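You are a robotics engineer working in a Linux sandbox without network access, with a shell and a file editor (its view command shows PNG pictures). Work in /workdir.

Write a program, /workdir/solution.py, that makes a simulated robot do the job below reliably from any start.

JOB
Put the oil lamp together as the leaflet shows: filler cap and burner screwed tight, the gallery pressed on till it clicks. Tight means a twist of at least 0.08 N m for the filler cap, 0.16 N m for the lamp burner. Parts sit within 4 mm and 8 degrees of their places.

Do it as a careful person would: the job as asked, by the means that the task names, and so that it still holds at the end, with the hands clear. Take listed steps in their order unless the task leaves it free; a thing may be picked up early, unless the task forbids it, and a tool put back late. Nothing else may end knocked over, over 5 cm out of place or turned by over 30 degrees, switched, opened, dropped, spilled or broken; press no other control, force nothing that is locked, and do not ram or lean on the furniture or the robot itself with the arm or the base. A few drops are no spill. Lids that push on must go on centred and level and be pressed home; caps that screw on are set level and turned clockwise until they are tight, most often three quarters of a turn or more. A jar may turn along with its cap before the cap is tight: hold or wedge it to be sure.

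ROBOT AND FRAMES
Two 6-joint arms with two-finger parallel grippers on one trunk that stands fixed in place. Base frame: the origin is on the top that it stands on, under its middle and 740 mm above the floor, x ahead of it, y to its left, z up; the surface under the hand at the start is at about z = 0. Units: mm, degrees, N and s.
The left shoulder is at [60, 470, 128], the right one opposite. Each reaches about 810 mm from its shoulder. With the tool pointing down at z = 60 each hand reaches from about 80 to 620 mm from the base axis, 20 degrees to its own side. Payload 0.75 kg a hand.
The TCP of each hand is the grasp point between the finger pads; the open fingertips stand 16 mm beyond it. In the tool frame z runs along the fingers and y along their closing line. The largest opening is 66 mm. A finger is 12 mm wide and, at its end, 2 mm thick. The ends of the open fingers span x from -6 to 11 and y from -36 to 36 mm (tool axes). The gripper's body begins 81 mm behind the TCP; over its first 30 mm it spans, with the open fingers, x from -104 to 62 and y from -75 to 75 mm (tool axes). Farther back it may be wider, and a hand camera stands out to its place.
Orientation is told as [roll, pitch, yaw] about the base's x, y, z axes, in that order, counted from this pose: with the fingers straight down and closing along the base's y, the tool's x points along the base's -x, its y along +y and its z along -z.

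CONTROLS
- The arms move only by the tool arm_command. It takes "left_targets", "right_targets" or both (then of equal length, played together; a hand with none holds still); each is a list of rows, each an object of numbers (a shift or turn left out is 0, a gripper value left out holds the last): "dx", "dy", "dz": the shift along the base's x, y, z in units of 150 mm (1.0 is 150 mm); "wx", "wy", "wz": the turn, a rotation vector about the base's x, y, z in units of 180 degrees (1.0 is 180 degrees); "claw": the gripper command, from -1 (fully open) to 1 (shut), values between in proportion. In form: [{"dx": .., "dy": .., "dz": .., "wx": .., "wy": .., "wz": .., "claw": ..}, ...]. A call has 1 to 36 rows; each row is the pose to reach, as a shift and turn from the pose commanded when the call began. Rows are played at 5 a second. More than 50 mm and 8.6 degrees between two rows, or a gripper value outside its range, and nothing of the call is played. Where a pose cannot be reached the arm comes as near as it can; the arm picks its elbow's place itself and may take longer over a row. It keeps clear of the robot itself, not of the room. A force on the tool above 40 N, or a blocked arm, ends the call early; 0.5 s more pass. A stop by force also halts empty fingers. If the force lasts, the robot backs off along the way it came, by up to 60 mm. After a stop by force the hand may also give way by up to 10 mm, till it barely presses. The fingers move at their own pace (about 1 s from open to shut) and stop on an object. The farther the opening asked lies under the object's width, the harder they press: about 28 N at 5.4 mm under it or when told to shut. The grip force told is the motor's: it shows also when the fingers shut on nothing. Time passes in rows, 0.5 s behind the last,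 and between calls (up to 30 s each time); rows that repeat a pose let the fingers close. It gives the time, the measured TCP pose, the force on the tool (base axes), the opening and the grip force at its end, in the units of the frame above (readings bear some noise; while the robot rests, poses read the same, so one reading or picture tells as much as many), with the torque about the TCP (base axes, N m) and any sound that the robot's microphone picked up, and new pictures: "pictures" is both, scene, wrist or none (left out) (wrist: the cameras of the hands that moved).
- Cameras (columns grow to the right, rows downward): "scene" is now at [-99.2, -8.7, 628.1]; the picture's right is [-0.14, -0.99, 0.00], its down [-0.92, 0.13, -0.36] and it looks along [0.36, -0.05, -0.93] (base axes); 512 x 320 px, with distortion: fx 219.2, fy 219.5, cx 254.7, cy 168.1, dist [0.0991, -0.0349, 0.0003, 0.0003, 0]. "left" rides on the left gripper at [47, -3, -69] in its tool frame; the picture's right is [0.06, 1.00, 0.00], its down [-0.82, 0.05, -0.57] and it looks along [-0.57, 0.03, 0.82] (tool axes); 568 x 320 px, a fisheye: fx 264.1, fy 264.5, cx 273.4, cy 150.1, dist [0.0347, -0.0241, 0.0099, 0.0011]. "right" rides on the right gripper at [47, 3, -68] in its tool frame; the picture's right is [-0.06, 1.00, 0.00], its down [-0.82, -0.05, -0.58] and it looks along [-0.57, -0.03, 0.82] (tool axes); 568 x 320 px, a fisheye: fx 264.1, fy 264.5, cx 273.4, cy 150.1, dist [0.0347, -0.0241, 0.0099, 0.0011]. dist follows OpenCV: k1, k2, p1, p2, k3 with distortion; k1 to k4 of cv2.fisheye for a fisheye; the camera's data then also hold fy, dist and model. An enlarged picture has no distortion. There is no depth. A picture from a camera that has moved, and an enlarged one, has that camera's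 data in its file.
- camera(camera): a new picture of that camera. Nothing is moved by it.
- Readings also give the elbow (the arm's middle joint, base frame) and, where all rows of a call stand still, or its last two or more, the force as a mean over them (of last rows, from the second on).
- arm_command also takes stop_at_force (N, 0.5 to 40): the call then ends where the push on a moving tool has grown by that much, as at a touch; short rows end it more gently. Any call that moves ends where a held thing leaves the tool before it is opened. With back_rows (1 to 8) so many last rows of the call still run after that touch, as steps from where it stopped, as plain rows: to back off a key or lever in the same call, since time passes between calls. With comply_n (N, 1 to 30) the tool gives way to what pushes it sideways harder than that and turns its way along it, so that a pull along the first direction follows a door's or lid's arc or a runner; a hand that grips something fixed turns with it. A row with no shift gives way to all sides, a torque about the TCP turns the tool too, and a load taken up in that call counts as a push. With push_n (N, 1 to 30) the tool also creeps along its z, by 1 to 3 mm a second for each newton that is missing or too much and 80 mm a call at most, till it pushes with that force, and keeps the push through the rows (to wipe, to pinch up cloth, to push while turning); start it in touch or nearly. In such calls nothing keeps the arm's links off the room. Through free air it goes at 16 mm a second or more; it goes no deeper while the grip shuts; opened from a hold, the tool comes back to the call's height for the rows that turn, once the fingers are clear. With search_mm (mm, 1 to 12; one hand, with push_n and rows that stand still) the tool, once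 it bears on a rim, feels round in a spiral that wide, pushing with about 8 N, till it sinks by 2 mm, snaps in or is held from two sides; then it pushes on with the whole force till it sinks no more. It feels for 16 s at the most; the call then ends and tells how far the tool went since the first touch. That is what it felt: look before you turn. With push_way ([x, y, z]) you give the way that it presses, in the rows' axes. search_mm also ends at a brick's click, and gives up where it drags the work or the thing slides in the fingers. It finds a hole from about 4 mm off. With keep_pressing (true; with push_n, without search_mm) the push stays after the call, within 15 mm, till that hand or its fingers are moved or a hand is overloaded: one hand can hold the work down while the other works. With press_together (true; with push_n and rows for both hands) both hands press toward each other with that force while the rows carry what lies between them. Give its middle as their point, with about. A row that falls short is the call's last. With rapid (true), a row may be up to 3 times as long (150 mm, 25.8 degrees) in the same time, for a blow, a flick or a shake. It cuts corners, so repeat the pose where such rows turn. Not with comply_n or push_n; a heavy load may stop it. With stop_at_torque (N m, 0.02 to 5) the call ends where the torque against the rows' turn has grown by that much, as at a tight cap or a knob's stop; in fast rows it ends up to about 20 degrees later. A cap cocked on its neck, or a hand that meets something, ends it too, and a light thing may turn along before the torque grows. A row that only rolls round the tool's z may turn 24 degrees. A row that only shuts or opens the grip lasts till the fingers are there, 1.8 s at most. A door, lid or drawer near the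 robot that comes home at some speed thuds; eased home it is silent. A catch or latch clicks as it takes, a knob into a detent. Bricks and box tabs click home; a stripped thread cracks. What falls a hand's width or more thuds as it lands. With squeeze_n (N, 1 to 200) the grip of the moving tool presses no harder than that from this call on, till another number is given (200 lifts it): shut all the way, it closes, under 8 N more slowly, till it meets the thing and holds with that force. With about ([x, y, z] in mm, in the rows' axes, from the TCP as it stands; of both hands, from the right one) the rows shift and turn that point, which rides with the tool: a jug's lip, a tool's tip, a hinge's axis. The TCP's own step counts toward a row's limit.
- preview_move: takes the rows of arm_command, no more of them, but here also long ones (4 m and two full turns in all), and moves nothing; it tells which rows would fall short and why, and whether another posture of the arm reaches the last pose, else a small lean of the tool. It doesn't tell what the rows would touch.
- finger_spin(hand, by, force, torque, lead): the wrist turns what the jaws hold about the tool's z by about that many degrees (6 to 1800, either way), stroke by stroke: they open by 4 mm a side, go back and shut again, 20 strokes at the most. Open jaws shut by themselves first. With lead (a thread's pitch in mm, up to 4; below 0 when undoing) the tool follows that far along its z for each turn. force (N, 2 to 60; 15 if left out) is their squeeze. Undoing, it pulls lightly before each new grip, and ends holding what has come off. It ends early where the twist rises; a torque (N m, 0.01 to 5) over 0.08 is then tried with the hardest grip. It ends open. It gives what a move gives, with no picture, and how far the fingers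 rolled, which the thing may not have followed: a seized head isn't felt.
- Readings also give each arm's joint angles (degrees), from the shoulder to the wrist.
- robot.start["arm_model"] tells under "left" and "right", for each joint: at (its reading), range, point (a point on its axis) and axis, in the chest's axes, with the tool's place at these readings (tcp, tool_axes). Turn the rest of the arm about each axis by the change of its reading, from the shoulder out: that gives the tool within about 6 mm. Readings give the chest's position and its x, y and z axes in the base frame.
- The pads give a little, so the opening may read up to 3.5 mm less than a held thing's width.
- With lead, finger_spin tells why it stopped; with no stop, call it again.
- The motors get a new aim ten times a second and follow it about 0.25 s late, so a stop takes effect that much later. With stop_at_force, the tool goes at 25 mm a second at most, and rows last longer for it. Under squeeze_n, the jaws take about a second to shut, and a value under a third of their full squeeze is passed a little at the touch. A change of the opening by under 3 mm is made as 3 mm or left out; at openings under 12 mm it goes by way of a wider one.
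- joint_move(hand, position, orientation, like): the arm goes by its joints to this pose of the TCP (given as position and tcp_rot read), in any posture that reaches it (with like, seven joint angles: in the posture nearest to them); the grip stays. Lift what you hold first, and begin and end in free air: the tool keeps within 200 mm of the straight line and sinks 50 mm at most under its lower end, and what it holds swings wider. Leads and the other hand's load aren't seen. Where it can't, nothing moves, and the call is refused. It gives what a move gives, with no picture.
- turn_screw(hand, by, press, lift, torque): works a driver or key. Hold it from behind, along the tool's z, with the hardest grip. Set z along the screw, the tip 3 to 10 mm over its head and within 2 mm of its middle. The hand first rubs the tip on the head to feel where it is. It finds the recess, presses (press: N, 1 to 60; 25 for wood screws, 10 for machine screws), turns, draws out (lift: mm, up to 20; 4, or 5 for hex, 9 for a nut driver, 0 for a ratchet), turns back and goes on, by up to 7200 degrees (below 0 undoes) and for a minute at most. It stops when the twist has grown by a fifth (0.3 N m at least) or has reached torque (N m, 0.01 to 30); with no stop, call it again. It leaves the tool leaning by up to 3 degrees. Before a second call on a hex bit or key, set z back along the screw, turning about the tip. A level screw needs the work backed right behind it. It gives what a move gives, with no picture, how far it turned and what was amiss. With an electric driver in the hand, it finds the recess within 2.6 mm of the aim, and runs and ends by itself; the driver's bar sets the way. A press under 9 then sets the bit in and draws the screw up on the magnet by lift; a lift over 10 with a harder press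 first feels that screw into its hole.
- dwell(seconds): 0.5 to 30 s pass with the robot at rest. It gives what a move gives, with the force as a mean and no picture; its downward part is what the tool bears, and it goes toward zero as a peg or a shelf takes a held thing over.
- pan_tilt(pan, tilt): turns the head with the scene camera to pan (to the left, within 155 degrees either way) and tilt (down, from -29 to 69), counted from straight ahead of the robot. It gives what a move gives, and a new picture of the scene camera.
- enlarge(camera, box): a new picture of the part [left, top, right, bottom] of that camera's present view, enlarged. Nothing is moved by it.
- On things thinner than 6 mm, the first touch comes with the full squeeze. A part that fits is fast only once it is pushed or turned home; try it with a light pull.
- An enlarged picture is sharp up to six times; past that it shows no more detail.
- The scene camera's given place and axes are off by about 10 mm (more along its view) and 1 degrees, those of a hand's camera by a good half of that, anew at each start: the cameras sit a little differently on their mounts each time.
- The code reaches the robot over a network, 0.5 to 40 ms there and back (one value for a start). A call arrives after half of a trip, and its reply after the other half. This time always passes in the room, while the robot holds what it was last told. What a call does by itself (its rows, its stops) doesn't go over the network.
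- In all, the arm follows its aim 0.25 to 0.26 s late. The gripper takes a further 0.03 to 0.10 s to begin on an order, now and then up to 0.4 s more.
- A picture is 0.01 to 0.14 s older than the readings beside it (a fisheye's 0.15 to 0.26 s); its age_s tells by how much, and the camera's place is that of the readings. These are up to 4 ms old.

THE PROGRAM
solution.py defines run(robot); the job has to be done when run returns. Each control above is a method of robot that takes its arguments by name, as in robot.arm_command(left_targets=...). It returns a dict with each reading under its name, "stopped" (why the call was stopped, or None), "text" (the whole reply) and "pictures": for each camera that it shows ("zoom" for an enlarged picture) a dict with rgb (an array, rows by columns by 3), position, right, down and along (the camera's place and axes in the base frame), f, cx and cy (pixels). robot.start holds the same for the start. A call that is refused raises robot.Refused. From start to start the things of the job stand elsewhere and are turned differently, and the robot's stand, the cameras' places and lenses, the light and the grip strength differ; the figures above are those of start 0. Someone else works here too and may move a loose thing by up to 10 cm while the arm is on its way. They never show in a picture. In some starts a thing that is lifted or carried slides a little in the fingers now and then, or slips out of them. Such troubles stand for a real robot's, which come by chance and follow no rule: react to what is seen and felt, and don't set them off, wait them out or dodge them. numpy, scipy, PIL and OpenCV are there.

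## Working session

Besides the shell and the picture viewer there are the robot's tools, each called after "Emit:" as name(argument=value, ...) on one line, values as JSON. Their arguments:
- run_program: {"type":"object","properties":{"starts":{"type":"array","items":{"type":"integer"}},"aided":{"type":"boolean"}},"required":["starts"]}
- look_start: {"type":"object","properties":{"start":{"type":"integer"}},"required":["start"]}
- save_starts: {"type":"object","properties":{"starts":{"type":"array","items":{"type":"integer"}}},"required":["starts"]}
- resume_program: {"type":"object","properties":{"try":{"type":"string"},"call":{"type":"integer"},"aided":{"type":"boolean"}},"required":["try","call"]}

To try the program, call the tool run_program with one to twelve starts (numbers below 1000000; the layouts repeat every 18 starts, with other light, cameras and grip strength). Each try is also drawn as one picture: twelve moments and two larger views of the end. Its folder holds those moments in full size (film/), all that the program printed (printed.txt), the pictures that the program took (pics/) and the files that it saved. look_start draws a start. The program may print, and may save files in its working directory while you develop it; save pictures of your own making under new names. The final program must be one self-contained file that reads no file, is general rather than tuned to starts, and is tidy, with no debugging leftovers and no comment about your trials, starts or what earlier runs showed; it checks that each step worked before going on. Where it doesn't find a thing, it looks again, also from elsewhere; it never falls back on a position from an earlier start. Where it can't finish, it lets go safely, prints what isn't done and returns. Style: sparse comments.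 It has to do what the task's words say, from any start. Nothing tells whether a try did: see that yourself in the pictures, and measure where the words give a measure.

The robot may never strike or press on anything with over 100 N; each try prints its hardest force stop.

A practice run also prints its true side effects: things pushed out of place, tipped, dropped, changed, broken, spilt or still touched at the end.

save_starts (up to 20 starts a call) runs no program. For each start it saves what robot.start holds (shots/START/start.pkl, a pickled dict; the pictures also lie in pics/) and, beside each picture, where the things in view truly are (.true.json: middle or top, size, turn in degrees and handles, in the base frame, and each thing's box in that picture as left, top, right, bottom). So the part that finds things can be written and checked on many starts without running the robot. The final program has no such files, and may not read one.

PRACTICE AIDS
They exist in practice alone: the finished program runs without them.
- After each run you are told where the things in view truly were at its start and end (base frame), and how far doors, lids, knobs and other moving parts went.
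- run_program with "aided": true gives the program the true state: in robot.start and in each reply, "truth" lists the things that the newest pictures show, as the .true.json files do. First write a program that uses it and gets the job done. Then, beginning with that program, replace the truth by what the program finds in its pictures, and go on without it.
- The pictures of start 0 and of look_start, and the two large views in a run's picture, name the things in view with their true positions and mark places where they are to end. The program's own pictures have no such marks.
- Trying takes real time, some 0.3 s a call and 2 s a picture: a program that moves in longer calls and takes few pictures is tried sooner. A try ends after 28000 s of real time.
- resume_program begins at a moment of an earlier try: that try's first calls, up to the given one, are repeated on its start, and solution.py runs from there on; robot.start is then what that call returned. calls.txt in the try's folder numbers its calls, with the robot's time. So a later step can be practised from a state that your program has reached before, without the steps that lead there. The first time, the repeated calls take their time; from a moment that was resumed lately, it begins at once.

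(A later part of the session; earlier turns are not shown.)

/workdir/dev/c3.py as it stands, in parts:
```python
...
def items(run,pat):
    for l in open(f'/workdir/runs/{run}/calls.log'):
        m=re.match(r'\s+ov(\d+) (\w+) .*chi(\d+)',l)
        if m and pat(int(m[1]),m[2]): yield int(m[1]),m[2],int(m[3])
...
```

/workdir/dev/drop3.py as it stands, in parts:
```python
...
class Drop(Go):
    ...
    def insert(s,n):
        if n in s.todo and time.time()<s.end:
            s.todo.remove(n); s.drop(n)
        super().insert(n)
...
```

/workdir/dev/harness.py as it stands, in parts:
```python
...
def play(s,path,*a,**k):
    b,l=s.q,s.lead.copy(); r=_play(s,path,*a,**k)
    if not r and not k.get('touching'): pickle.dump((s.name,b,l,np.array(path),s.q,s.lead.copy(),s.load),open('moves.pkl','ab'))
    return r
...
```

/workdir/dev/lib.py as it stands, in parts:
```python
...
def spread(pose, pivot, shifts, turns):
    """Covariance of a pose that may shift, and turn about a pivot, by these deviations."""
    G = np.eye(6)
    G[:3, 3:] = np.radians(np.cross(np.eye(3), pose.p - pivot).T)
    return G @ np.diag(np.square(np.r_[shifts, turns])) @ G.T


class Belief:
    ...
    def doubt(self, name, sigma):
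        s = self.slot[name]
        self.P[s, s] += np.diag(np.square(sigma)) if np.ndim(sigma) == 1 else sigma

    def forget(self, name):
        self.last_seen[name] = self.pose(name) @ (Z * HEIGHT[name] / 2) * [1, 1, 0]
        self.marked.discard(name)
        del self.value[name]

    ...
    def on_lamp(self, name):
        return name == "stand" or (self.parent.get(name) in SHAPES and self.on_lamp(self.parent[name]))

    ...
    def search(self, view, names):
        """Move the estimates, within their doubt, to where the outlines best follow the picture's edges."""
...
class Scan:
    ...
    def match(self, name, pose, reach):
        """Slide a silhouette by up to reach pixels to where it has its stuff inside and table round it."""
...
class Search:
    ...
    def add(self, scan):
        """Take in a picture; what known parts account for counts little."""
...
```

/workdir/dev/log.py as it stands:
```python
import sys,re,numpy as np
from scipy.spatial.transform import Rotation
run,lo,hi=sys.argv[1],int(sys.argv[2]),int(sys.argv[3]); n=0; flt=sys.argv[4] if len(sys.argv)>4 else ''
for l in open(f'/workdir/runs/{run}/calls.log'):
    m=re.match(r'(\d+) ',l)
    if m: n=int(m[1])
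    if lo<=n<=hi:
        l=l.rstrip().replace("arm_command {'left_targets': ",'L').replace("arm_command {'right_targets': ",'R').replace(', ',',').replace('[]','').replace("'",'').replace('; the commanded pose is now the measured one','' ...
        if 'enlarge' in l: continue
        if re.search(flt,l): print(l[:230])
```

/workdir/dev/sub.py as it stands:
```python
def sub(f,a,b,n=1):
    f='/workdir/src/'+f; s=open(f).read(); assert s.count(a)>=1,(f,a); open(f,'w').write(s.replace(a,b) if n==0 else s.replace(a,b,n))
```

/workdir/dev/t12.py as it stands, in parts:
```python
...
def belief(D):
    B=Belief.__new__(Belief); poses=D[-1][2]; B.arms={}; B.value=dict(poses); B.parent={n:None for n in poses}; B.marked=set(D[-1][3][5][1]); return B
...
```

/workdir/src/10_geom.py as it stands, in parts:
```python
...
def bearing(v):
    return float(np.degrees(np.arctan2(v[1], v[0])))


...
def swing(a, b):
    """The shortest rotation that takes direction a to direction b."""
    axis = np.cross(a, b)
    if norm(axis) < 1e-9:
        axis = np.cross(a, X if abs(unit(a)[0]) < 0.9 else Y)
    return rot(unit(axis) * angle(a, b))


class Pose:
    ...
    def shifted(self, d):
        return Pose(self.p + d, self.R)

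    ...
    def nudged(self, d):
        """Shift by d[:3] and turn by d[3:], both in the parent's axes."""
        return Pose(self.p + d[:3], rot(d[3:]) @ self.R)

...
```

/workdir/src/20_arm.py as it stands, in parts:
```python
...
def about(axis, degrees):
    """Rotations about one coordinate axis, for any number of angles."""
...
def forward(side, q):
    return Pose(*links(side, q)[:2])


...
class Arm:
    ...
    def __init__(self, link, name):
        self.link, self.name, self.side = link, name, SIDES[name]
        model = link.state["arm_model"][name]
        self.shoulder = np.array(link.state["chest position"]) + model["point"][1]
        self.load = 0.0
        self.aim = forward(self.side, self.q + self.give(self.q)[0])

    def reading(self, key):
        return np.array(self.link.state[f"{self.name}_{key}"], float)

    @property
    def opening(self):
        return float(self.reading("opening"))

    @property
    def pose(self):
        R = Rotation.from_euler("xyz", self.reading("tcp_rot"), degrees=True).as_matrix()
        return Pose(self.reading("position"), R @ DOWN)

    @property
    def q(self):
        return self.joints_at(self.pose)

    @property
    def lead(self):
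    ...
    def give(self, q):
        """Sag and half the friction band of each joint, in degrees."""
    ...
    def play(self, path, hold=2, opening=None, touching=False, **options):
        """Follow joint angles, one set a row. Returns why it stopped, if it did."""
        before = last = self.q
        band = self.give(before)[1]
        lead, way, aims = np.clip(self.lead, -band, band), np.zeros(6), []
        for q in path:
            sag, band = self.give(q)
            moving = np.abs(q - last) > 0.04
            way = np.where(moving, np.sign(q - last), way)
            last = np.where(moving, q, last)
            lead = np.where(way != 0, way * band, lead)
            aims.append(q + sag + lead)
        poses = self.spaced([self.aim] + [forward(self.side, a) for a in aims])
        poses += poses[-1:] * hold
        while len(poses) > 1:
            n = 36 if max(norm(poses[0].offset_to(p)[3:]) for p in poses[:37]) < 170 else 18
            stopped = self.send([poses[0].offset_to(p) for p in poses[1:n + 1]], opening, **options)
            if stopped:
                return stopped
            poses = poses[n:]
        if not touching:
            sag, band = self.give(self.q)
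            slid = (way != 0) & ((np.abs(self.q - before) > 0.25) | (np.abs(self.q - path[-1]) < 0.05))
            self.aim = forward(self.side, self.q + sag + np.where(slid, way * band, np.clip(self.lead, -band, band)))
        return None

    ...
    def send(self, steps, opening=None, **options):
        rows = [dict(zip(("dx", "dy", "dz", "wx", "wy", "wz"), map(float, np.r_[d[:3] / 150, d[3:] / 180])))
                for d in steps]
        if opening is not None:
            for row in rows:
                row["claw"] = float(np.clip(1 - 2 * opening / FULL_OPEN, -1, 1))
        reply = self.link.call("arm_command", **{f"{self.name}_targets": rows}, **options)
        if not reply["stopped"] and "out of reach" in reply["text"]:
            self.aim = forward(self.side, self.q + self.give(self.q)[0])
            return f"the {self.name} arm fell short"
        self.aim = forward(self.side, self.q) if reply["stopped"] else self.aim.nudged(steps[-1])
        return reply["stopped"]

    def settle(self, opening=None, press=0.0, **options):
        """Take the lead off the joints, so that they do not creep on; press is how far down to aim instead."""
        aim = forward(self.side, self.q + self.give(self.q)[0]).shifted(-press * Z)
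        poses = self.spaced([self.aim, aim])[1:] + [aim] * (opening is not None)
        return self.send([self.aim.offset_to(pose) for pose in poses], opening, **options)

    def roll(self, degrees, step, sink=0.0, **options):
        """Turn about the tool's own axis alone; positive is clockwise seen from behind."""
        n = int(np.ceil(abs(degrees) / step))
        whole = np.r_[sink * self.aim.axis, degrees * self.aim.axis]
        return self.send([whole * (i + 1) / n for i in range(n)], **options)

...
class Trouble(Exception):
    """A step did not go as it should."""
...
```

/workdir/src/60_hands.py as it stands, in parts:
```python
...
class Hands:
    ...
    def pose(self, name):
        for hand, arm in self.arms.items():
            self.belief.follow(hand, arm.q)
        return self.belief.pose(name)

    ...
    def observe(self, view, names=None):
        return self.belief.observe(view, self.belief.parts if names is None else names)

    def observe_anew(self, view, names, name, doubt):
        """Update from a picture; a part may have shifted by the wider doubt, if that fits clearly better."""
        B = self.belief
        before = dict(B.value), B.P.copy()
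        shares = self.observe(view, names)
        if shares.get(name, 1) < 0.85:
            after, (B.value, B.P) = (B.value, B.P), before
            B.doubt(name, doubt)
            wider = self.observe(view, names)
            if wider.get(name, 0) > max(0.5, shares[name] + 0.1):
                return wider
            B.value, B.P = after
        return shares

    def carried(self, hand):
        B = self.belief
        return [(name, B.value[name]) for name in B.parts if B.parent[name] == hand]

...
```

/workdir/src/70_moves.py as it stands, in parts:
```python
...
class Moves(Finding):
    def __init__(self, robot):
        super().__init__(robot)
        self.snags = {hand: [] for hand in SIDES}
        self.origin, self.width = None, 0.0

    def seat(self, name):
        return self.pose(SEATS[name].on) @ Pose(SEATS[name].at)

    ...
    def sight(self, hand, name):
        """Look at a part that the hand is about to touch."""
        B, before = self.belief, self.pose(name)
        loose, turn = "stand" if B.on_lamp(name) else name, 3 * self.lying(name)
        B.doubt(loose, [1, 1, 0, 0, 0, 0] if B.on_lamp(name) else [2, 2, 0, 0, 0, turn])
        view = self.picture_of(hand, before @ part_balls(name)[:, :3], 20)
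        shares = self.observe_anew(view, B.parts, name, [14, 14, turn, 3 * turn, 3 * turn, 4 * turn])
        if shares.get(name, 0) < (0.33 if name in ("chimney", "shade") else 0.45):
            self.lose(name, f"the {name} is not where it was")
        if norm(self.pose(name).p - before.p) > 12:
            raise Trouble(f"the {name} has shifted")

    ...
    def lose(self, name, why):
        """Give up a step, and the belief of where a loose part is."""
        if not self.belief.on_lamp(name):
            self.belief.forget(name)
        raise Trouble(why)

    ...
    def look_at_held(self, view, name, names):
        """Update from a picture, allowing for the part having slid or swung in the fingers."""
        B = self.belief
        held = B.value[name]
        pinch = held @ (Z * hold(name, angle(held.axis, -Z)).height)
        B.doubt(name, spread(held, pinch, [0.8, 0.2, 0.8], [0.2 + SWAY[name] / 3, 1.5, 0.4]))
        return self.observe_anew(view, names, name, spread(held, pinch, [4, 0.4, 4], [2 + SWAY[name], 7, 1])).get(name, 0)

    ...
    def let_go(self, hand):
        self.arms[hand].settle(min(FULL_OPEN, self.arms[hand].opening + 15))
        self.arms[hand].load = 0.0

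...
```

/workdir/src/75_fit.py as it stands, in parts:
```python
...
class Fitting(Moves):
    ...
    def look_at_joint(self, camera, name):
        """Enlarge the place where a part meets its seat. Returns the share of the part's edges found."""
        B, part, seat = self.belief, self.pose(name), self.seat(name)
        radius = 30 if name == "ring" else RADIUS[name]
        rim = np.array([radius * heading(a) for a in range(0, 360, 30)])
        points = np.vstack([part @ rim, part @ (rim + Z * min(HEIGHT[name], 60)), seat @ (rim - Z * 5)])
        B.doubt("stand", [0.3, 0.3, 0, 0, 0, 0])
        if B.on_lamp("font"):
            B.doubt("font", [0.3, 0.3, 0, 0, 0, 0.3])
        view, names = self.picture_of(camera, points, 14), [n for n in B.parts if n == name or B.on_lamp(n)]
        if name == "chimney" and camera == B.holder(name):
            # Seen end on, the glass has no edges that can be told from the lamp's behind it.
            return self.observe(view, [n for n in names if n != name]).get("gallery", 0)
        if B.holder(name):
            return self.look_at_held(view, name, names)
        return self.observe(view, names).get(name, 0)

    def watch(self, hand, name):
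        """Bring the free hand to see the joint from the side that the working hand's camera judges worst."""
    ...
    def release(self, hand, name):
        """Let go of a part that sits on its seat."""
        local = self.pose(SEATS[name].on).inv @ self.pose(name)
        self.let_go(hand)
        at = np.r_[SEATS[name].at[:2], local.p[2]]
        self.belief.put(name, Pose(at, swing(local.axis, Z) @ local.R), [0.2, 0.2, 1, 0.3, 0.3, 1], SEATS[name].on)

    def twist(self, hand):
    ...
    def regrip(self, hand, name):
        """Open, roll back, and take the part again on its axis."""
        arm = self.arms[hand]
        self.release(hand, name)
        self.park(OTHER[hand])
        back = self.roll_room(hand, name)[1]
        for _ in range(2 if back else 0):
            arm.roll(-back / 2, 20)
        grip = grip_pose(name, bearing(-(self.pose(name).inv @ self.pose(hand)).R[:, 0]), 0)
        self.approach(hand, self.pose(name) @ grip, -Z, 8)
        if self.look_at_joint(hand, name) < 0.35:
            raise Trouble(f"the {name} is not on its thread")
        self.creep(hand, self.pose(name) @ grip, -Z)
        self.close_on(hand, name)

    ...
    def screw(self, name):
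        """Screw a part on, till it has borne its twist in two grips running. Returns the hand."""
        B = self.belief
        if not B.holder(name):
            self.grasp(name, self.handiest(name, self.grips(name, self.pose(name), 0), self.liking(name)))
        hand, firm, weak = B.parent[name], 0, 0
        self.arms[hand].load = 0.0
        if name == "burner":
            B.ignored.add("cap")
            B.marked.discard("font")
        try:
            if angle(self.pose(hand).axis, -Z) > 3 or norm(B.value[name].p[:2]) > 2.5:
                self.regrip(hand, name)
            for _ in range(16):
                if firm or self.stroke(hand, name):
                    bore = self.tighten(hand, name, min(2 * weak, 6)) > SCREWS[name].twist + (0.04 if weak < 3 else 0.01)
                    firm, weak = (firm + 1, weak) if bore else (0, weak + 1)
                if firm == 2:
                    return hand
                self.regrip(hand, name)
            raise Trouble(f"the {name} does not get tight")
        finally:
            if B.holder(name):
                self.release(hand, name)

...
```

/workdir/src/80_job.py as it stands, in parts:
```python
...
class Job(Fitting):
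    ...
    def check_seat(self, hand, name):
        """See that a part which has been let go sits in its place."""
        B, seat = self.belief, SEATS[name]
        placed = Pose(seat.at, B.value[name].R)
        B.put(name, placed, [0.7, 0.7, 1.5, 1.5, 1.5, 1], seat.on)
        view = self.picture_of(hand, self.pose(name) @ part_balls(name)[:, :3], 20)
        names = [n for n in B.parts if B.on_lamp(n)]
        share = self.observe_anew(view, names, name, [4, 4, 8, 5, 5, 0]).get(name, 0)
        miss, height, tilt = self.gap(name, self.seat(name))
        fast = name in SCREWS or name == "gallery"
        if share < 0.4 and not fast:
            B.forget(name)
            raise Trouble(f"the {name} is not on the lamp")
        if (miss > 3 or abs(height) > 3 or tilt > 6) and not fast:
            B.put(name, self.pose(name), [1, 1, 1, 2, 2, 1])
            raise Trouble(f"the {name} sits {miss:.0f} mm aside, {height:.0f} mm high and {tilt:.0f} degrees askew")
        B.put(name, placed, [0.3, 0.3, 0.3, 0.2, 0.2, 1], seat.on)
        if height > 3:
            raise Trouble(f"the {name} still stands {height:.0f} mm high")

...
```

```bash
cd /workdir && cat runs/049_start144/printed.txt runs/049_start150/printed.txt; n=$(grep -o '~\[[0-9]*\] the fingers missed the burner' runs/049_start144/printed.txt | grep -o '[0-9]*' | head -1); python3 dev/log.py 049_start144 $((n-22)) $n | cut -c1-170;  n=$(grep -o '~\[[0-9]*\] the fingers missed the burner' runs/049_start150/printed.txt | grep -o '[0-9]*' | head -1); python3 dev/log.py 049_start150 $((n-18)) $n | cut -c1-170
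```

```text
c0.15 c0.16 b0.26 ~[420] the fingers missed the burner.
b0.32 b0.32 ~[857] the chimney caught on the way down.
The lamp is put together.
total 1197s, robot 1229.9, calls 949
c0.17 c0.19 b0.24 ~[460] the fingers missed the burner.
b0.23 b0.30 ~[536] stopped in row 7 (left hand): the held thing left the tool.
The lamp is put together.
total 1154s, robot 1197.2, calls 939
398 L5} 598.8 [239.4,-10.7,103.1] [-1.2,-3.0,-54.4] F [5.5,-7.3,13.6] T [0.15,0.35,0.05] o 30.2 32.6 
399 L20,stop_at_torque: 0.12} 601.2 [239.3,-10.8,102.8] [1.9,-3.0,-112.8] F [2.1,-3.4,3.0] T [0.17,0.15,-0.1] o 30.2 33.1 [stopped in row 9 (left hand): the torque grew b
400 L5} 602.8 [239.3,-10.9,102.7] [2.0,-3.1,-112.5] F [2.7,-5.7,5.9] T [0.32,0.22,-0.12] o 30.2 32.6 
401 L5} 604.3 [239.3,-11.0,102.7] [2.1,-3.3,-112.5] F [3.1,-7.1,10.5] T [0.51,0.49,-0.15] o 30.2 33.3 
402 L5} 605.9 [239.2,-11.0,102.7] [2.3,-3.5,-112.4] F [4.1,-8.3,11.0] T [0.51,0.48,-0.15] o 30.5 33.2 
403 L5} 607.4 [239.3,-11.1,102.7] [2.4,-3.5,-112.4] F [3.1,-7.4,11.8] T [0.53,0.47,-0.11] o 30.5 33.7 
404 L2} 608.3 [239.3,-11.1,102.8] [2.5,-3.5,-115.9] F [-1.1,3.2,3.0] T [0.05,0.17,0.17] o 30.5 33.2 
405 dwell {seconds: 0.5} [l F2.5 T0.13,r F-0.7 T-0.01]
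406 L5} 610.9 [239.3,-11.1,102.8] [2.5,-3.4,-116.2] F [-1.6,3.2,3.5] T [-0.01,0.09,0.13] o 30.5 33.0 
407 L5} 612.4 [239.4,-11.3,102.7] [2.6,-3.5,-116.3] F [1.8,-3.1,15.7] T [0.58,0.42,0.07] o 30.2 32.7 
408 L2} 613.4 [238.8,-11.7,102.7] [3.0,-3.6,-120.7] F [1.0,-5.3,15.7] T [0.56,0.39,0.32] o 30.2 33.3 
409 dwell {seconds: 0.5} [l F14.5 T0.28,r F-0.5 T0.04]
410 L2} 615.4 [239.6,-12.8,104.2] [3.6,-4.2,-120.5] F [4.5,-11.1,-0.7] T [0.1,0.02,-0.03] o 45.4 0.1 
411 L6} 617.1 [239.6,-12.5,115.6] [-3.7,-3.1,-13.0] F [-1.5,8.3,-3.0] T [-0.19,-0.01,0.02] o 45.4 0.0 
412 L6} 618.9 [238.0,-12.9,121.8] [0.3,4.6,94.0] F [-2.2,3.4,0.3] T [0.23,0.05,-0.01] o 45.4 0.1 
413 L8} 621.0 [242.3,-10.7,127.0] [0.9,0.8,94.6] F [1.6,-1.6,3.5] T [0.18,0.13,-0.03] o 45.4 0.0 
   ov76 left f706 fon100 bur83
# joint burner left [ 0.3 -0.9  0.1] truth [236.0,-7.0,96.0] t0 [62.0,130.0] est [246.3  -5.4  95.5]
415 L1} 622.2 [240.4,-10.3,118.7] [0.9,0.6,94.6] F [3.4,-5.7,3.6] T [0.22,0.12,-0.04] o 45.4 0.0 
416 L1} 622.9 [239.5,-8.2,110.5] [1.0,0.2,94.4] F [4.2,-9.8,1.7] T [0.21,0.07,0.03] o 45.4 0.0 
417 L1} 623.7 [238.0,-9.1,107.4] [0.8,0.4,94.2] F [4.3,-9.5,2.2] T [0.22,0.14,0.01] o 45.4 0.2 
418 L1} 624.4 [238.1,-8.5,100.5] [0.6,0.4,94.2] F [4.8,-12.3,1.6] T [0.2,0.07,-0.01] o 45.4 0.0 
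419 L1} 625.1 [238.0,-8.7,99.9] [0.6,0.5,94.2] F [3.7,-9.7,1.2] T [0.02,0.05,-0.04] o 45.4 0.1 
420 L2,squeeze_n: 200} 626.6 [238.7,-8.4,99.8] [0.6,0.5,94.2] F [3.4,-6.1,1.8] T [0.23,0.19,-0.01] o 41.7 33.7 
# recover 76 Traceback (most recent call last): |   File "/workdir/dev/lib.py",line 2458,in persist |     return step() |   File "/workdir/dev/lib.py",line 2471,in step |
442 L5} 632.5 [362.5,45.9,104.2] [-3.0,-1.3,-0.9] F [3.6,-6.3,15.2] T [0.78,0.23,0.17] o 30.1 33.0 
443 L2} 633.4 [362.7,45.8,104.3] [-3.0,-1.5,-5.3] F [-1.8,2.8,6.5] T [0.36,0.19,0.27] o 30.1 33.2 
444 dwell {seconds: 0.5} [l F7.3 T0.22,r F-0.4 T-0.04]
445 L5} 636.0 [362.8,45.8,104.2] [-3.0,-1.5,-5.6] F [-2.3,2.3,8.0] T [0.33,0.09,0.19] o 30.1 33.7 
446 L5} 637.5 [363.2,45.6,104.4] [-3.0,-1.6,-5.8] F [0.5,-1.0,15.7] T [0.65,0.24,0.18] o 30.1 32.8 
447 L2} 638.4 [363.3,45.5,104.4] [-3.0,-1.8,-9.8] F [2.2,-4.6,16.3] T [0.6,0.21,0.35] o 30.1 33.1 
448 dwell {seconds: 0.5} [l F13.0 T0.3,r F-0.2 T-0.02]
449 L2} 640.3 [363.2,44.3,105.0] [-3.6,-1.8,-9.6] F [0.0,-1.3,-4.1] T [-0.15,-0.18,-0.04] o 45.0 0.2 
450 L3} 641.4 [364.3,45.3,108.6] [-3.5,1.0,50.3] F [-1.4,3.4,-5.5] T [-0.17,-0.02,0.01] o 45.0 0.1 
451 L3} 642.7 [365.1,44.5,120.9] [-1.3,3.3,110.8] F [-6.0,8.2,-3.2] T [-0.13,-0.14,-0.04] o 45.0 0.0 
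452 L8} 644.8 [364.4,44.3,127.3] [-0.6,0.7,111.7] F [0.3,-0.2,2.0] T [0.2,0.05,-0.03] o 45.0 0.1 
   ov83 left f709 fon86 bur85
# joint burner left [ 0.2 -0.5  0.2] truth [357.0,48.0,96.0] t0 [62.0,130.0] est [359.2  52.8  95.7]
454 L1} 645.9 [362.3,43.6,121.3] [-0.1,0.7,111.8] F [4.5,-5.3,4.0] T [0.24,0.04,0.0] o 45.0 0.0 
455 L1} 646.6 [360.3,43.7,117.9] [0.4,0.5,111.3] F [3.7,-6.5,3.0] T [0.23,0.04,-0.02] o 45.0 0.0 
456 L1} 647.4 [361.4,45.1,112.5] [0.7,0.6,111.3] F [5.8,-7.7,3.1] T [0.19,0.06,0.04] o 45.0 0.1 
457 L1} 648.1 [360.8,45.2,107.4] [0.7,0.5,110.9] F [5.8,-8.6,2.6] T [0.16,0.08,0.01] o 45.0 0.1 
458 L1} 648.8 [360.9,45.9,101.2] [0.9,0.8,110.9] F [7.9,-12.3,0.6] T [0.16,0.16,0.02] o 45.0 0.2 
459 L1} 649.5 [360.6,46.3,99.4] [0.8,0.7,110.9] F [4.7,-4.7,-0.1] T [-0.05,-0.01,-0.02] o 45.1 0.4 
460 L2,squeeze_n: 200} 650.9 [360.9,46.6,99.3] [0.7,0.7,111.0] F [4.5,-5.0,0.3] T [0.07,0.16,0.0] o 41.8 32.9 
# recover 83 Traceback (most recent call last): |   File "/workdir/dev/lib.py",line 2458,in persist |     return step() |   File "/workdir/dev/lib.py",line 2471,in step |
```

```bash
cd /workdir && cat > dev/t20.py <<'E'
import re,sys,glob
for f in sorted(glob.glob(f'/workdir/runs/{sys.argv[1]}_*/calls.log'))[:int(sys.argv[2])]:
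    L=[l for l in open(f) if re.match(r'\d+ (arm_command|dwell)',l)]
    for i,l in enumerate(L):
        if 'torque grew' in l:
            out=[]
            for m in L[i:i+26]:
                if 'dwell' in m: out.append('d'); continue
                g=re.search(r"_targets': (\d+).*?\} [\d.]+ \[(.*?)\] \[.*?\] F \[(.*?)\].* o ([\d.]+)",m)
                z=float(g[2].split(',')[2]); fz=float(g[3].split(',')[2])
                if not out: z0=z
                out.append(f"{g[1]}:{z-z0:.0f}({fz:.0f})" + ('S' if 'squeeze' in m else ''))
                if 'squeeze' in m: break
            print(f.split('/')[3][-3:],l.split()[0],' '.join(out))
E
python3 dev/t20.py 049 7
```

```text
144 187 20:0(0) 5:-0(0) 5:-0(4) 2:-0(4) d 2:2(-1) 1:2(-4) 1:2(-1) 9:18(4) 1:14(-0) 1:13(0) 1:12(3) 1:9(3) 1:9(4) 1:6(4) 1:3(3) 1:2(4) 1:1(4) 2:1(2)S
144 399 20:0(3) 5:-0(6) 5:-0(10) 5:-0(11) 5:-0(12) 2:0(3) d 5:0(4) 5:-0(16) 2:-0(16) d 2:1(-1) 6:13(-3) 6:19(0) 8:24(4) 1:16(4) 1:8(2) 1:5(2) 1:-2(2) 1:-3(1) 2:-3(2)S
144 444 17:0(2) 5:0(3) 5:-0(11) 2:-0(8) d 5:-0(8) 5:-0(13) 2:0(7) d 5:0(8) 5:0(15) 2:-0(14) d 2:1(-5) 2:3(-4) 2:6(-2) 8:19(3) 1:18(-2) 1:14(-3) 1:13(0) 1:11(-0) 1:9(1) 1:9(3) 1:5(3) 1:2(3) 2:3(-0)S
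145 218 20:0(-0) 5:0(-0) 5:0(3) 2:-0(4) d 2:1(-6) 4:4(-3) 4:11(-3) 8:19(4) 1:15(3) 1:10(3) 1:8(3) 1:6(3) 1:3(2) 1:2(2) 1:1(2) 2:0(0)S
145 439 19:0(-0) 5:0(1) 5:-0(10) 5:-0(12) 2:-0(12) d 5:-0(12) 2:-0(2) d 5:-0(2) 5:-0(16) 2:-0(16) d 2:0(-4) 2:1(-1) 2:7(-5) 9:25(3) 1:22(-3) 1:20(3) 1:19(4) 1:17(4) 1:12(-0) 1:12(-1) 1:10(-1) 1:10(1) 1:8(4)
146 180 19:0(0) 5:0(0) 5:0(1) 5:-0(6) 2:0(4) d 2:0(1) d 2:1(-5) 6:6(-2) 6:11(2) 8:19(4) 1:19(-1) 11:71(-7) 1:196(-0) 11:58(2) 11:20(4) 1:19(3) 1:16(4) 1:12(1) 1:12(3) 1:11(3) 1:8(4) 1:6(4) 1:5(4) 1:4(3)
146 212 17:0(0) 5:-0(2) 5:-0(1) 5:-0(6) 2:0(4) d 2:2(-5) 2:2(-2) 2:2(-4) 9:16(3) 1:16(-3) 11:70(-5) 1:194(-0) 10:58(4) 11:19(4) 1:17(3) 1:16(5) 1:14(4) 1:11(4) 1:10(5) 1:6(4) 1:4(3) 1:2(4) 1:1(4) 2:1(-0)S
146 242 17:0(-1) 5:0(2) 2:0(1) d 2:0(-5) 2:1(-4) 2:1(-6) 9:15(4) 1:15(-2) 11:70(-6) 1:194(-1) 11:56(4) 11:20(4) 1:18(5) 1:16(4) 1:14(4) 1:11(4) 1:10(4) 1:7(3) 1:5(4) 1:3(3) 1:2(4) 1:-0(4) 2:-1(2)S
146 271 17:0(0) 5:-0(1) 5:-0(2) 5:-0(5) 2:-0(3) d 2:-0(-5) 2:1(-4) 2:2(-3) 9:16(3) 1:16(-0) 11:70(-6) 1:195(0) 11:59(4) 12:18(4) 1:16(4) 1:14(4) 1:12(5) 1:11(4) 1:8(4) 1:6(3) 1:4(4) 1:2(4) 2:0(0)S
146 300 17:0(0) 5:0(0) 5:0(4) 2:-0(1) d 2:0(-4) 2:1(-4) 2:2(-4) 10:17(4) 1:17(1) 11:70(-6) 1:195(-3) 11:56(4) 1:56(-2) 1:195(-1) 7:57(-3) 11:19(4) 1:17(3) 1:15(4) 1:13(3) 1:12(3) 1:10(4) 1:8(4) 1:7(5) 1:4(4) 1:2(5)
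146 335 16:0(1) 5:0(-1) 5:0(8) 2:0(8) d 2:0(4) d 2:0(3) d 2:0(-4) 2:1(-5) 2:3(-5) 10:18(3) 1:18(-0) 11:71(-5) 1:196(-0) 11:57(4) 1:56(-0) 1:196(1) 15:195(5)
147 178 19:0(1) 5:0(-0) 5:-0(7) 2:0(3) d 2:0(-5) 1:0(-5) 1:1(-5) 9:17(4) 1:15(5) 1:13(4) 1:11(4) 1:9(3) 1:7(2) 1:5(4) 1:3(4) 1:2(4) 1:0(4) 2:0(0)S
147 350 19:0(0) 5:0(-0) 5:-0(9) 5:-0(13) 2:-0(14) d 2:-0(14) d 2:0(-5) 4:4(-4) 4:11(-3) 8:18(4) 1:14(3) 1:12(4) 1:9(3) 1:5(2) 1:1(2) 1:0(3) 2:0(0)S
148 190 19:0(-1) 5:0(0) 5:0(2) 2:-0(2) d 2:-0(5) d 2:0(-5) 7:11(-4) 7:17(2) 8:23(4) 1:203(-6) 1:22(-4) 11:73(-6) 11:60(0) 11:25(4) 1:23(5) 1:21(4) 1:20(5) 1:18(4) 1:16(4) 1:11(3) 1:11(4) 1:6(-1) 1:4(0) 2:4(7)S
148 220 17:0(-0) 5:0(-1) 5:-0(7) 2:-0(3) d 2:-0(1) d 2:-0(5) d 2:3(-4) 2:3(-2) 2:4(-2) 9:20(2) 1:202(-6) 1:20(0) 11:72(-5) 11:56(4) 11:23(4) 1:21(4) 1:19(3) 1:16(4) 1:14(2) 1:13(4) 1:10(4) 1:8(4) 1:7(4)
148 254 17:0(-1) 5:0(0) 5:-0(4) 2:-0(0) d 2:-0(2) d 2:0(-2) 2:1(-2) 2:2(-3) 9:19(4) 1:204(-6) 1:18(0) 11:71(-5) 10:58(-0) 1:205(-6) 1:57(-2) 4:57(-1) 11:19(4) 1:17(4) 1:12(3) 1:12(4) 1:11(4) 1:8(4) 1:5(1) 1:4(3)
148 290 17:0(0) 5:0(-0) 5:0(2) 5:-0(7) 2:0(1) d 2:-0(1) d 2:1(-2) 2:2(-3) 2:2(-4) 10:19(4) 1:208(-6) 1:18(-1) 11:73(-5) 10:59(4) 1:210(-8) 1:58(2) 4:55(-4) 11:22(4) 1:20(4) 1:17(2) 1:16(5) 1:12(3) 1:10(4) 1:8(3)
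148 329 17:0(0) 5:0(1) 5:-0(2) 5:-0(6) 2:-0(7) d 2:0(2) d 2:0(-3) 2:1(-2) 2:4(-4) 10:20(3) 1:212(-6) 1:19(-1) 11:71(-5) 12:59(4) 1:214(-6) 1:59(0) 18:172(4) 8:197(5)
149 198 19:0(1) 5:0(4) 2:0(2) d 2:1(-3) 8:13(-2) 8:8(1) 8:16(3) 1:15(3) 1:14(3) 1:12(3) 1:11(3) 1:10(3) 1:7(3) 1:5(2) 1:3(3) 1:1(3) 2:1(1)S
149 361 20:0(0) 5:0(-0) 5:-0(11) 5:-0(8) 5:-0(11) 2:-0(14) d 2:-0(3) d 5:-0(5) 5:-0(18) 2:-0(17) d 2:-2(-5) 2:-0(-5) 2:2(-4) 9:19(2) 1:16(4) 1:14(4) 1:12(4) 1:11(3) 1:8(-0) 1:7(2) 1:5(2) 1:4(3) 1:1(3)
150 224 20:0(0) 5:0(0) 5:0(4) 2:0(5) d 2:0(2) d 2:0(1) d 2:1(-5) 3:3(-5) 3:9(-4) 8:19(4) 1:16(4) 1:13(3) 1:12(2) 1:10(3) 1:9(3) 1:8(4) 1:7(4) 1:4(4) 1:2(4) 1:1(4) 2:-2(0)S
150 436 20:0(2) 5:0(2) 5:0(12) 2:0(10) d 5:0(5) 5:-0(15) 2:0(6) d 5:-0(8) 5:0(16) 2:0(16) d 2:1(-4) 3:4(-6) 3:17(-3) 8:23(2) 1:17(4) 1:14(3) 1:8(3) 1:3(3) 1:-3(1) 1:-5(-0) 2:-5(0)S
150 482 17:0(-1) 5:0(1) 5:-0(12) 2:-0(9) d 5:-0(10) 5:-0(12) 2:0(5) d 2:1(-6) 1:2(-1) 1:2(-4) 9:18(4) 1:16(4) 1:15(-1) 1:15(3) 1:11(-2) 1:9(2) 1:6(3) 1:5(4) 1:5(2) 1:2(4) 1:2(4) 2:2(0)S
```

```bash
cd /workdir && cat > /tmp/e1.py <<'E'
import sys; sys.path.insert(0,'/workdir/dev')
from sub import sub
sub('20_arm.py','''        if not reply["stopped"] and "out of reach" in reply["text"]:
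            self.aim = forward(self.side, self.q + self.give(self.q)[0])
            return f"the {self.name} arm fell short"
        self.aim = forward(self.side, self.q) if reply["stopped"] else self.aim.nudged(steps[-1])
        return reply["stopped"]
''','''        stopped = reply["stopped"] or ("out of reach" in reply["text"] and f"the {self.name} arm fell short")
        self.aim = self.neutral if stopped else self.aim.nudged(steps[-1])
        return stopped
''')
sub('20_arm.py','''        self.aim = forward(self.side, self.q + self.give(self.q)[0])

    def reading''','''        self.aim = self.neutral

    def reading''')
sub('20_arm.py','''    @property
    def lead(self):''','''    @property
    def neutral(self):
        """The aim that just bears the arm where it is."""
        return forward(self.side, self.q + self.give(self.q)[0])

    @property
    def lead(self):''')
sub('20_arm.py','''    def settle(self, opening=None, press=0.0, **options):
        """Take the lead off the joints, so that they do not creep on; press is how far down to aim instead."""
        aim = forward(self.side, self.q + self.give(self.q)[0]).shifted(-press * Z)
''','''    def settle(self, opening=None, **options):
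        """Take the lead off the joints, so that they do not creep on."""
        aim = self.neutral
''')
sub('20_arm.py','''    def roll(self, degrees, step, sink=0.0, **options):''','''    def roll(self, degrees, step, **options):''')
sub('20_arm.py','''        whole = np.r_[sink * self.aim.axis, degrees * self.aim.axis]''','''        whole = np.r_[0, 0, 0, degrees * self.aim.axis]''')
sub('60_hands.py','''        """Update from a picture; a part may have shifted by the wider doubt, if that fits clearly better."""''',
'''        """Update from a picture, with the wider doubt if the part then fits clearly better."""''')
sub('60_hands.py','''            B.doubt(name, doubt)
            wider''','''            for shifted, sigma in doubt.items():
                B.doubt(shifted, sigma)
            wider''')
sub('60_hands.py','''    def carried(self, hand):''','''    def shove(self):
        """How far the lamp may have been pushed, and the font turned in its stand."""
        return {"stand": [8, 8, 0, 0, 0, 0]} | ({"font": [0, 0, 0, 0, 0, 10]} if self.belief.on_lamp("font") else {})

    def carried(self, hand):''')
sub('70_moves.py','''        shares = self.observe_anew(view, B.parts, name, [14, 14, turn, 3 * turn, 3 * turn, 4 * turn])
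''','''        doubt = self.shove() if B.on_lamp(name) else {name: [14, 14, turn, 3 * turn, 3 * turn, 4 * turn]}
        shares = self.observe_anew(view, B.parts, name, doubt)
''')
sub('70_moves.py','''        return self.observe_anew(view, names, name, spread(held, pinch, [4, 0.4, 4], [2 + SWAY[name], 7, 1])).get(name, 0)''',
'''        slip = spread(held, pinch, [4, 0.4, 4], [2 + SWAY[name], 7, 1])
        return self.observe_anew(view, names, name, {name: slip}).get(name, 0)''')
sub('75_fit.py','''        return self.observe(view, names).get(name, 0)

    def watch''','''        return self.observe_anew(view, names, name, self.shove()).get(name, 0)

    def watch''')
sub('75_fit.py','''        local = self.pose(SEATS[name].on).inv @ self.pose(name)
        self.let_go(hand)
        at = np.r_[SEATS[name].at[:2], local.p[2]]
        self.belief.put(name, Pose(at, swing(local.axis, Z) @ local.R), [0.2, 0.2, 1, 0.3, 0.3, 1], SEATS[name].on)
''','''        B, seat = self.belief, SEATS[name]
        local = self.pose(seat.on).inv @ self.pose(name)
        self.let_go(hand)
        if name == "cap":
            # The font turns in its stand as the cap comes tight.
            B.value["font"] = B.value["font"] @ Pose(R=about(2, bearing(local.p)))
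            B.doubt("font", [0, 0, 0, 0, 0, 0.5 + abs(bearing(local.p)) / 2])
        placed = Pose(np.r_[seat.at[:2], local.p[2]], swing(local.axis, Z) @ local.R)
        B.put(name, placed, [0.2, 0.2, 1, 0.3, 0.3, 1], seat.on)
''')
sub('80_job.py','''        share = self.observe_anew(view, names, name, [4, 4, 8, 5, 5, 0]).get(name, 0)
''','''        share = self.observe_anew(view, names, name, {name: [4, 4, 8, 5, 5, 0]}).get(name, 0)
''')
E
python3 /tmp/e1.py; grep -n "press=\|sink\|touching\|observe_anew" src/* dev/drop3.py dev/fake*.py | cut -c1-170; cat src/10_geom.py | sed -n 1,83p
```

```text
src/20_arm.py:117:    def play(self, path, hold=2, opening=None, touching=False, **options):
src/20_arm.py:137:        if not touching:
src/60_hands.py:76:    def observe_anew(self, view, names, name, doubt):
src/70_moves.py:151:        shares = self.observe_anew(view, B.parts, name, doubt)
src/70_moves.py:229:        return self.observe_anew(view, names, name, {name: slip}).get(name, 0)
src/75_fit.py:57:        return self.observe_anew(view, names, name, self.shove()).get(name, 0)
src/80_job.py:55:        share = self.observe_anew(view, names, name, {name: [4, 4, 8, 5, 5, 0]}).get(name, 0)
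from collections import namedtuple
from itertools import islice, product

import cv2
import numpy as np
from scipy.spatial.transform import Rotation

X, Y, Z = np.eye(3)
DOWN = np.diag([-1.0, 1.0, -1.0])


def norm(v):
    return float(np.linalg.norm(v))


def unit(v):
    v = np.asarray(v, float)
    return v / np.maximum(np.linalg.norm(v, axis=-1, keepdims=True), 1e-9)


def wrap(a):
    return (np.asarray(a) + 180.0) % 360.0 - 180.0


def rot(v):
    """Matrix of a rotation vector given in degrees."""
    return cv2.Rodrigues(np.radians(np.asarray(v, float)))[0]


def unrot(R):
    return np.degrees(Rotation.from_matrix(R).as_rotvec())


def angle(a, b):
    return float(np.degrees(np.arctan2(norm(np.cross(a, b)), np.dot(a, b))))


def bearing(v):
    return float(np.degrees(np.arctan2(v[1], v[0])))


def heading(a):
    return np.array([np.cos(np.radians(a)), np.sin(np.radians(a)), 0.0])


def swing(a, b):
    """The shortest rotation that takes direction a to direction b."""
    axis = np.cross(a, b)
    if norm(axis) < 1e-9:
        axis = np.cross(a, X if abs(unit(a)[0]) < 0.9 else Y)
    return rot(unit(axis) * angle(a, b))


class Pose:
    def __init__(self, p=(0, 0, 0), R=None):
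        self.p = np.array(p, float)
        self.R = np.eye(3) if R is None else np.array(R, float)

    def __matmul__(self, other):
        if isinstance(other, Pose):
            return Pose(self.p + self.R @ other.p, self.R @ other.R)
        return np.asarray(other, float) @ self.R.T + self.p

    @property
    def inv(self):
        return Pose(-self.R.T @ self.p, self.R.T)

    @property
    def axis(self):
        return self.R[:, 2]

    def shifted(self, d):
        return Pose(self.p + d, self.R)

    def turned(self, R, about):
        return Pose(about + R @ (self.p - about), R @ self.R)

    def nudged(self, d):
        """Shift by d[:3] and turn by d[3:], both in the parent's axes."""
        return Pose(self.p + d[:3], rot(d[3:]) @ self.R)

    def offset_to(self, other):
        return np.r_[other.p - self.p, unrot(other.R @ self.R.T)]
```

```bash
cd /workdir && cat > /tmp/e2.py <<'E'
import sys; sys.path.insert(0,'/workdir/dev')
from sub import sub
sub('20_arm.py','''    def play(self, path, hold=2, opening=None, touching=False, **options):''','''    def play(self, path, hold=2, opening=None, **options):''')
sub('20_arm.py','''        if not touching:
            sag, band = self.give(self.q)
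            slid = (way != 0) & ((np.abs(self.q - before) > 0.25) | (np.abs(self.q - path[-1]) < 0.05))
            self.aim = forward(self.side, self.q + sag + np.where(slid, way * band, np.clip(self.lead, -band, band)))
''','''        sag, band = self.give(self.q)
        slid = (way != 0) & ((np.abs(self.q - before) > 0.25) | (np.abs(self.q - path[-1]) < 0.05))
        self.aim = forward(self.side, self.q + sag + np.where(slid, way * band, np.clip(self.lead, -band, band)))
''')
sub('70_moves.py','''        self.origin, self.width = None, 0.0
''','''        self.origin, self.width = None, 0.0
        self.fast = {"stand"}
''')
sub('70_moves.py','''        if not self.belief.on_lamp(name):
            self.belief.forget(name)
        raise Trouble(why)''','''        if name not in self.fast:
            self.belief.forget(name)
        raise Trouble(why)''')
sub('75_fit.py','''            raise Trouble(f"the {name} is not on its thread")''','''            self.lose(name, f"the {name} is not on its thread")''')
sub('75_fit.py','''                self.regrip(hand, name)
            for _ in range(16):
''','''                self.regrip(hand, name)
            self.fast.add(name)
            for _ in range(16):
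''')
E
python3 /tmp/e2.py; sed -i 's/ and not k.get(.touching.)//' dev/harness.py; python3 build.py && cat dev/fakeall.sh && (time bash dev/fakeall.sh 11) 2>&1 | tail -25; cat solution.py
```

```text
export OMP_NUM_THREADS=1 OPENBLAS_NUM_THREADS=1; cd /workdir
(timeout 280 python3 dev/fake.py $1 0 1 2 3 4 5 6 7 8 > /tmp/f1 2>&1 & timeout 280 python3 dev/fake.py $1 9 10 11 12 13 14 15 16 17 > /tmp/f2 2>&1; wait); cat /tmp/f1 /tmp/f2 | cut -c1-260
0 14s 1724 fon:L0 cap:R0x4e86 bur:R108 bur:R62 bur:R0x5e69 rin:L0 wic:R0 spr:R10 gal:R10+r0 chi:R30 sha:R60
1 27s 1747 fon:L10 cap:R0x5e75 bur:R70 bur:R0x5e50 rin:L0 wic:R10 spr:L0 gal:R10+l0 chi:R30 sha:R60
2 15s 1751 fon:L10 cap:R0x4e54 bur:R62 bur:R0x4e62 rin:L0 wic:L0 spr:L0 gal:R10+l0 chi:R30 sha:R60
3 15s 1749 fon:L0 cap:R0x4e47 bur:R108 bur:R62 bur:L0x5e89 rin:L0 wic:R20 spr:L0 gal:R20+l0 chi:R30 sha:R60
4 14s 1647 fon:L10 cap:R0x5e83 bur:R62 bur:R0x4e61 rin:L10 wic:R10 spr:L10 gal:R10+r0 chi:L30 sha:R60
5 13s 1741 fon:L10 cap:L10 cap:R0x4e85 bur:R54 bur:R0x5e71 rin:L20 wic:R0 spr:L20 gal:R20+r0 chi:R30 sha:R60
6 12s 1815 fon:L0 cap:R0 cap:L0x5e82 bur:L108 bur:R62 bur:L0x5e61 rin:L10 wic:R40 spr:L30 gal:R30+l0 chi:L30 sha:R60
7 12s 1748 fon:L0 cap:R0 cap:L0x5e82 bur:R50 bur:L0x4e60 rin:L10 wic:L30 spr:L10 gal:L40+l0 chi:R40 sha:R60
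8 11s 1796 fon:L0 cap:L0x4e88 bur:R108 bur:R62 bur:L0x5e86 rin:L0 wic:R20 spr:L20 gal:L20+l0 chi:L30 sha:R60
9 12s 1715 fon:L0 cap:L0x5e79 bur:L66 bur:L0x4e56 rin:L10 wic:R40 spr:L10 gal:L10+l0 chi:L50 sha:R60
10 13s 1618 fon:L0 cap:R0x5e79 bur:R62 bur:R0x4e55 rin:L10 wic:R10 spr:R10 gal:L10+l0 chi:R30 sha:R60
11 11s 1626 fon:L20 cap:R0x5e83 bur:R66 bur:R0x5e62 rin:L30 wic:R10 spr:R10 gal:R10+r0 chi:R40 sha:R60
12 11s 1674 fon:L20 cap:R0x4e85 bur:L66 bur:R0x5e72 rin:L30 wic:R0 spr:R0 gal:R0+r0 chi:R30 sha:R60
13 12s 1703 fon:L0 cap:L0x5e85 bur:R138 bur:R62 bur:L0x5e65 rin:L0 wic:L10 spr:L10 gal:R30+l0 chi:R40 sha:R60
14 12s 1596 fon:L0 cap:R0x5e78 bur:R62 bur:R0x5e54 rin:L10 wic:R10 spr:R40 gal:R10+r0 chi:R30 sha:R60
15 15s 1765 fon:L0 cap:R0x4e88 bur:R62 bur:R0x5e75 rin:L0 wic:L0 spr:R0 gal:R0+r0 chi:L30 sha:R60
16 11s 1630 fon:L0 cap:R0x4e89 bur:R0x5e78 rin:L0 wic:R0 spr:R0 gal:R0+r0 chi:R30 sha:R60
17 14s 1747 fon:L0 cap:R0 cap:L0x4e112 bur:R66 bur:L0x5e99 rin:L0 wic:L0 spr:L20 gal:R30+l0 chi:L30 sha:R60

real	2m14.799s
user	3m49.820s
sys	0m0.649s
import sys; sys.path.insert(0,'/workdir/dev')
from go import *
def run(robot): go(robot)
```

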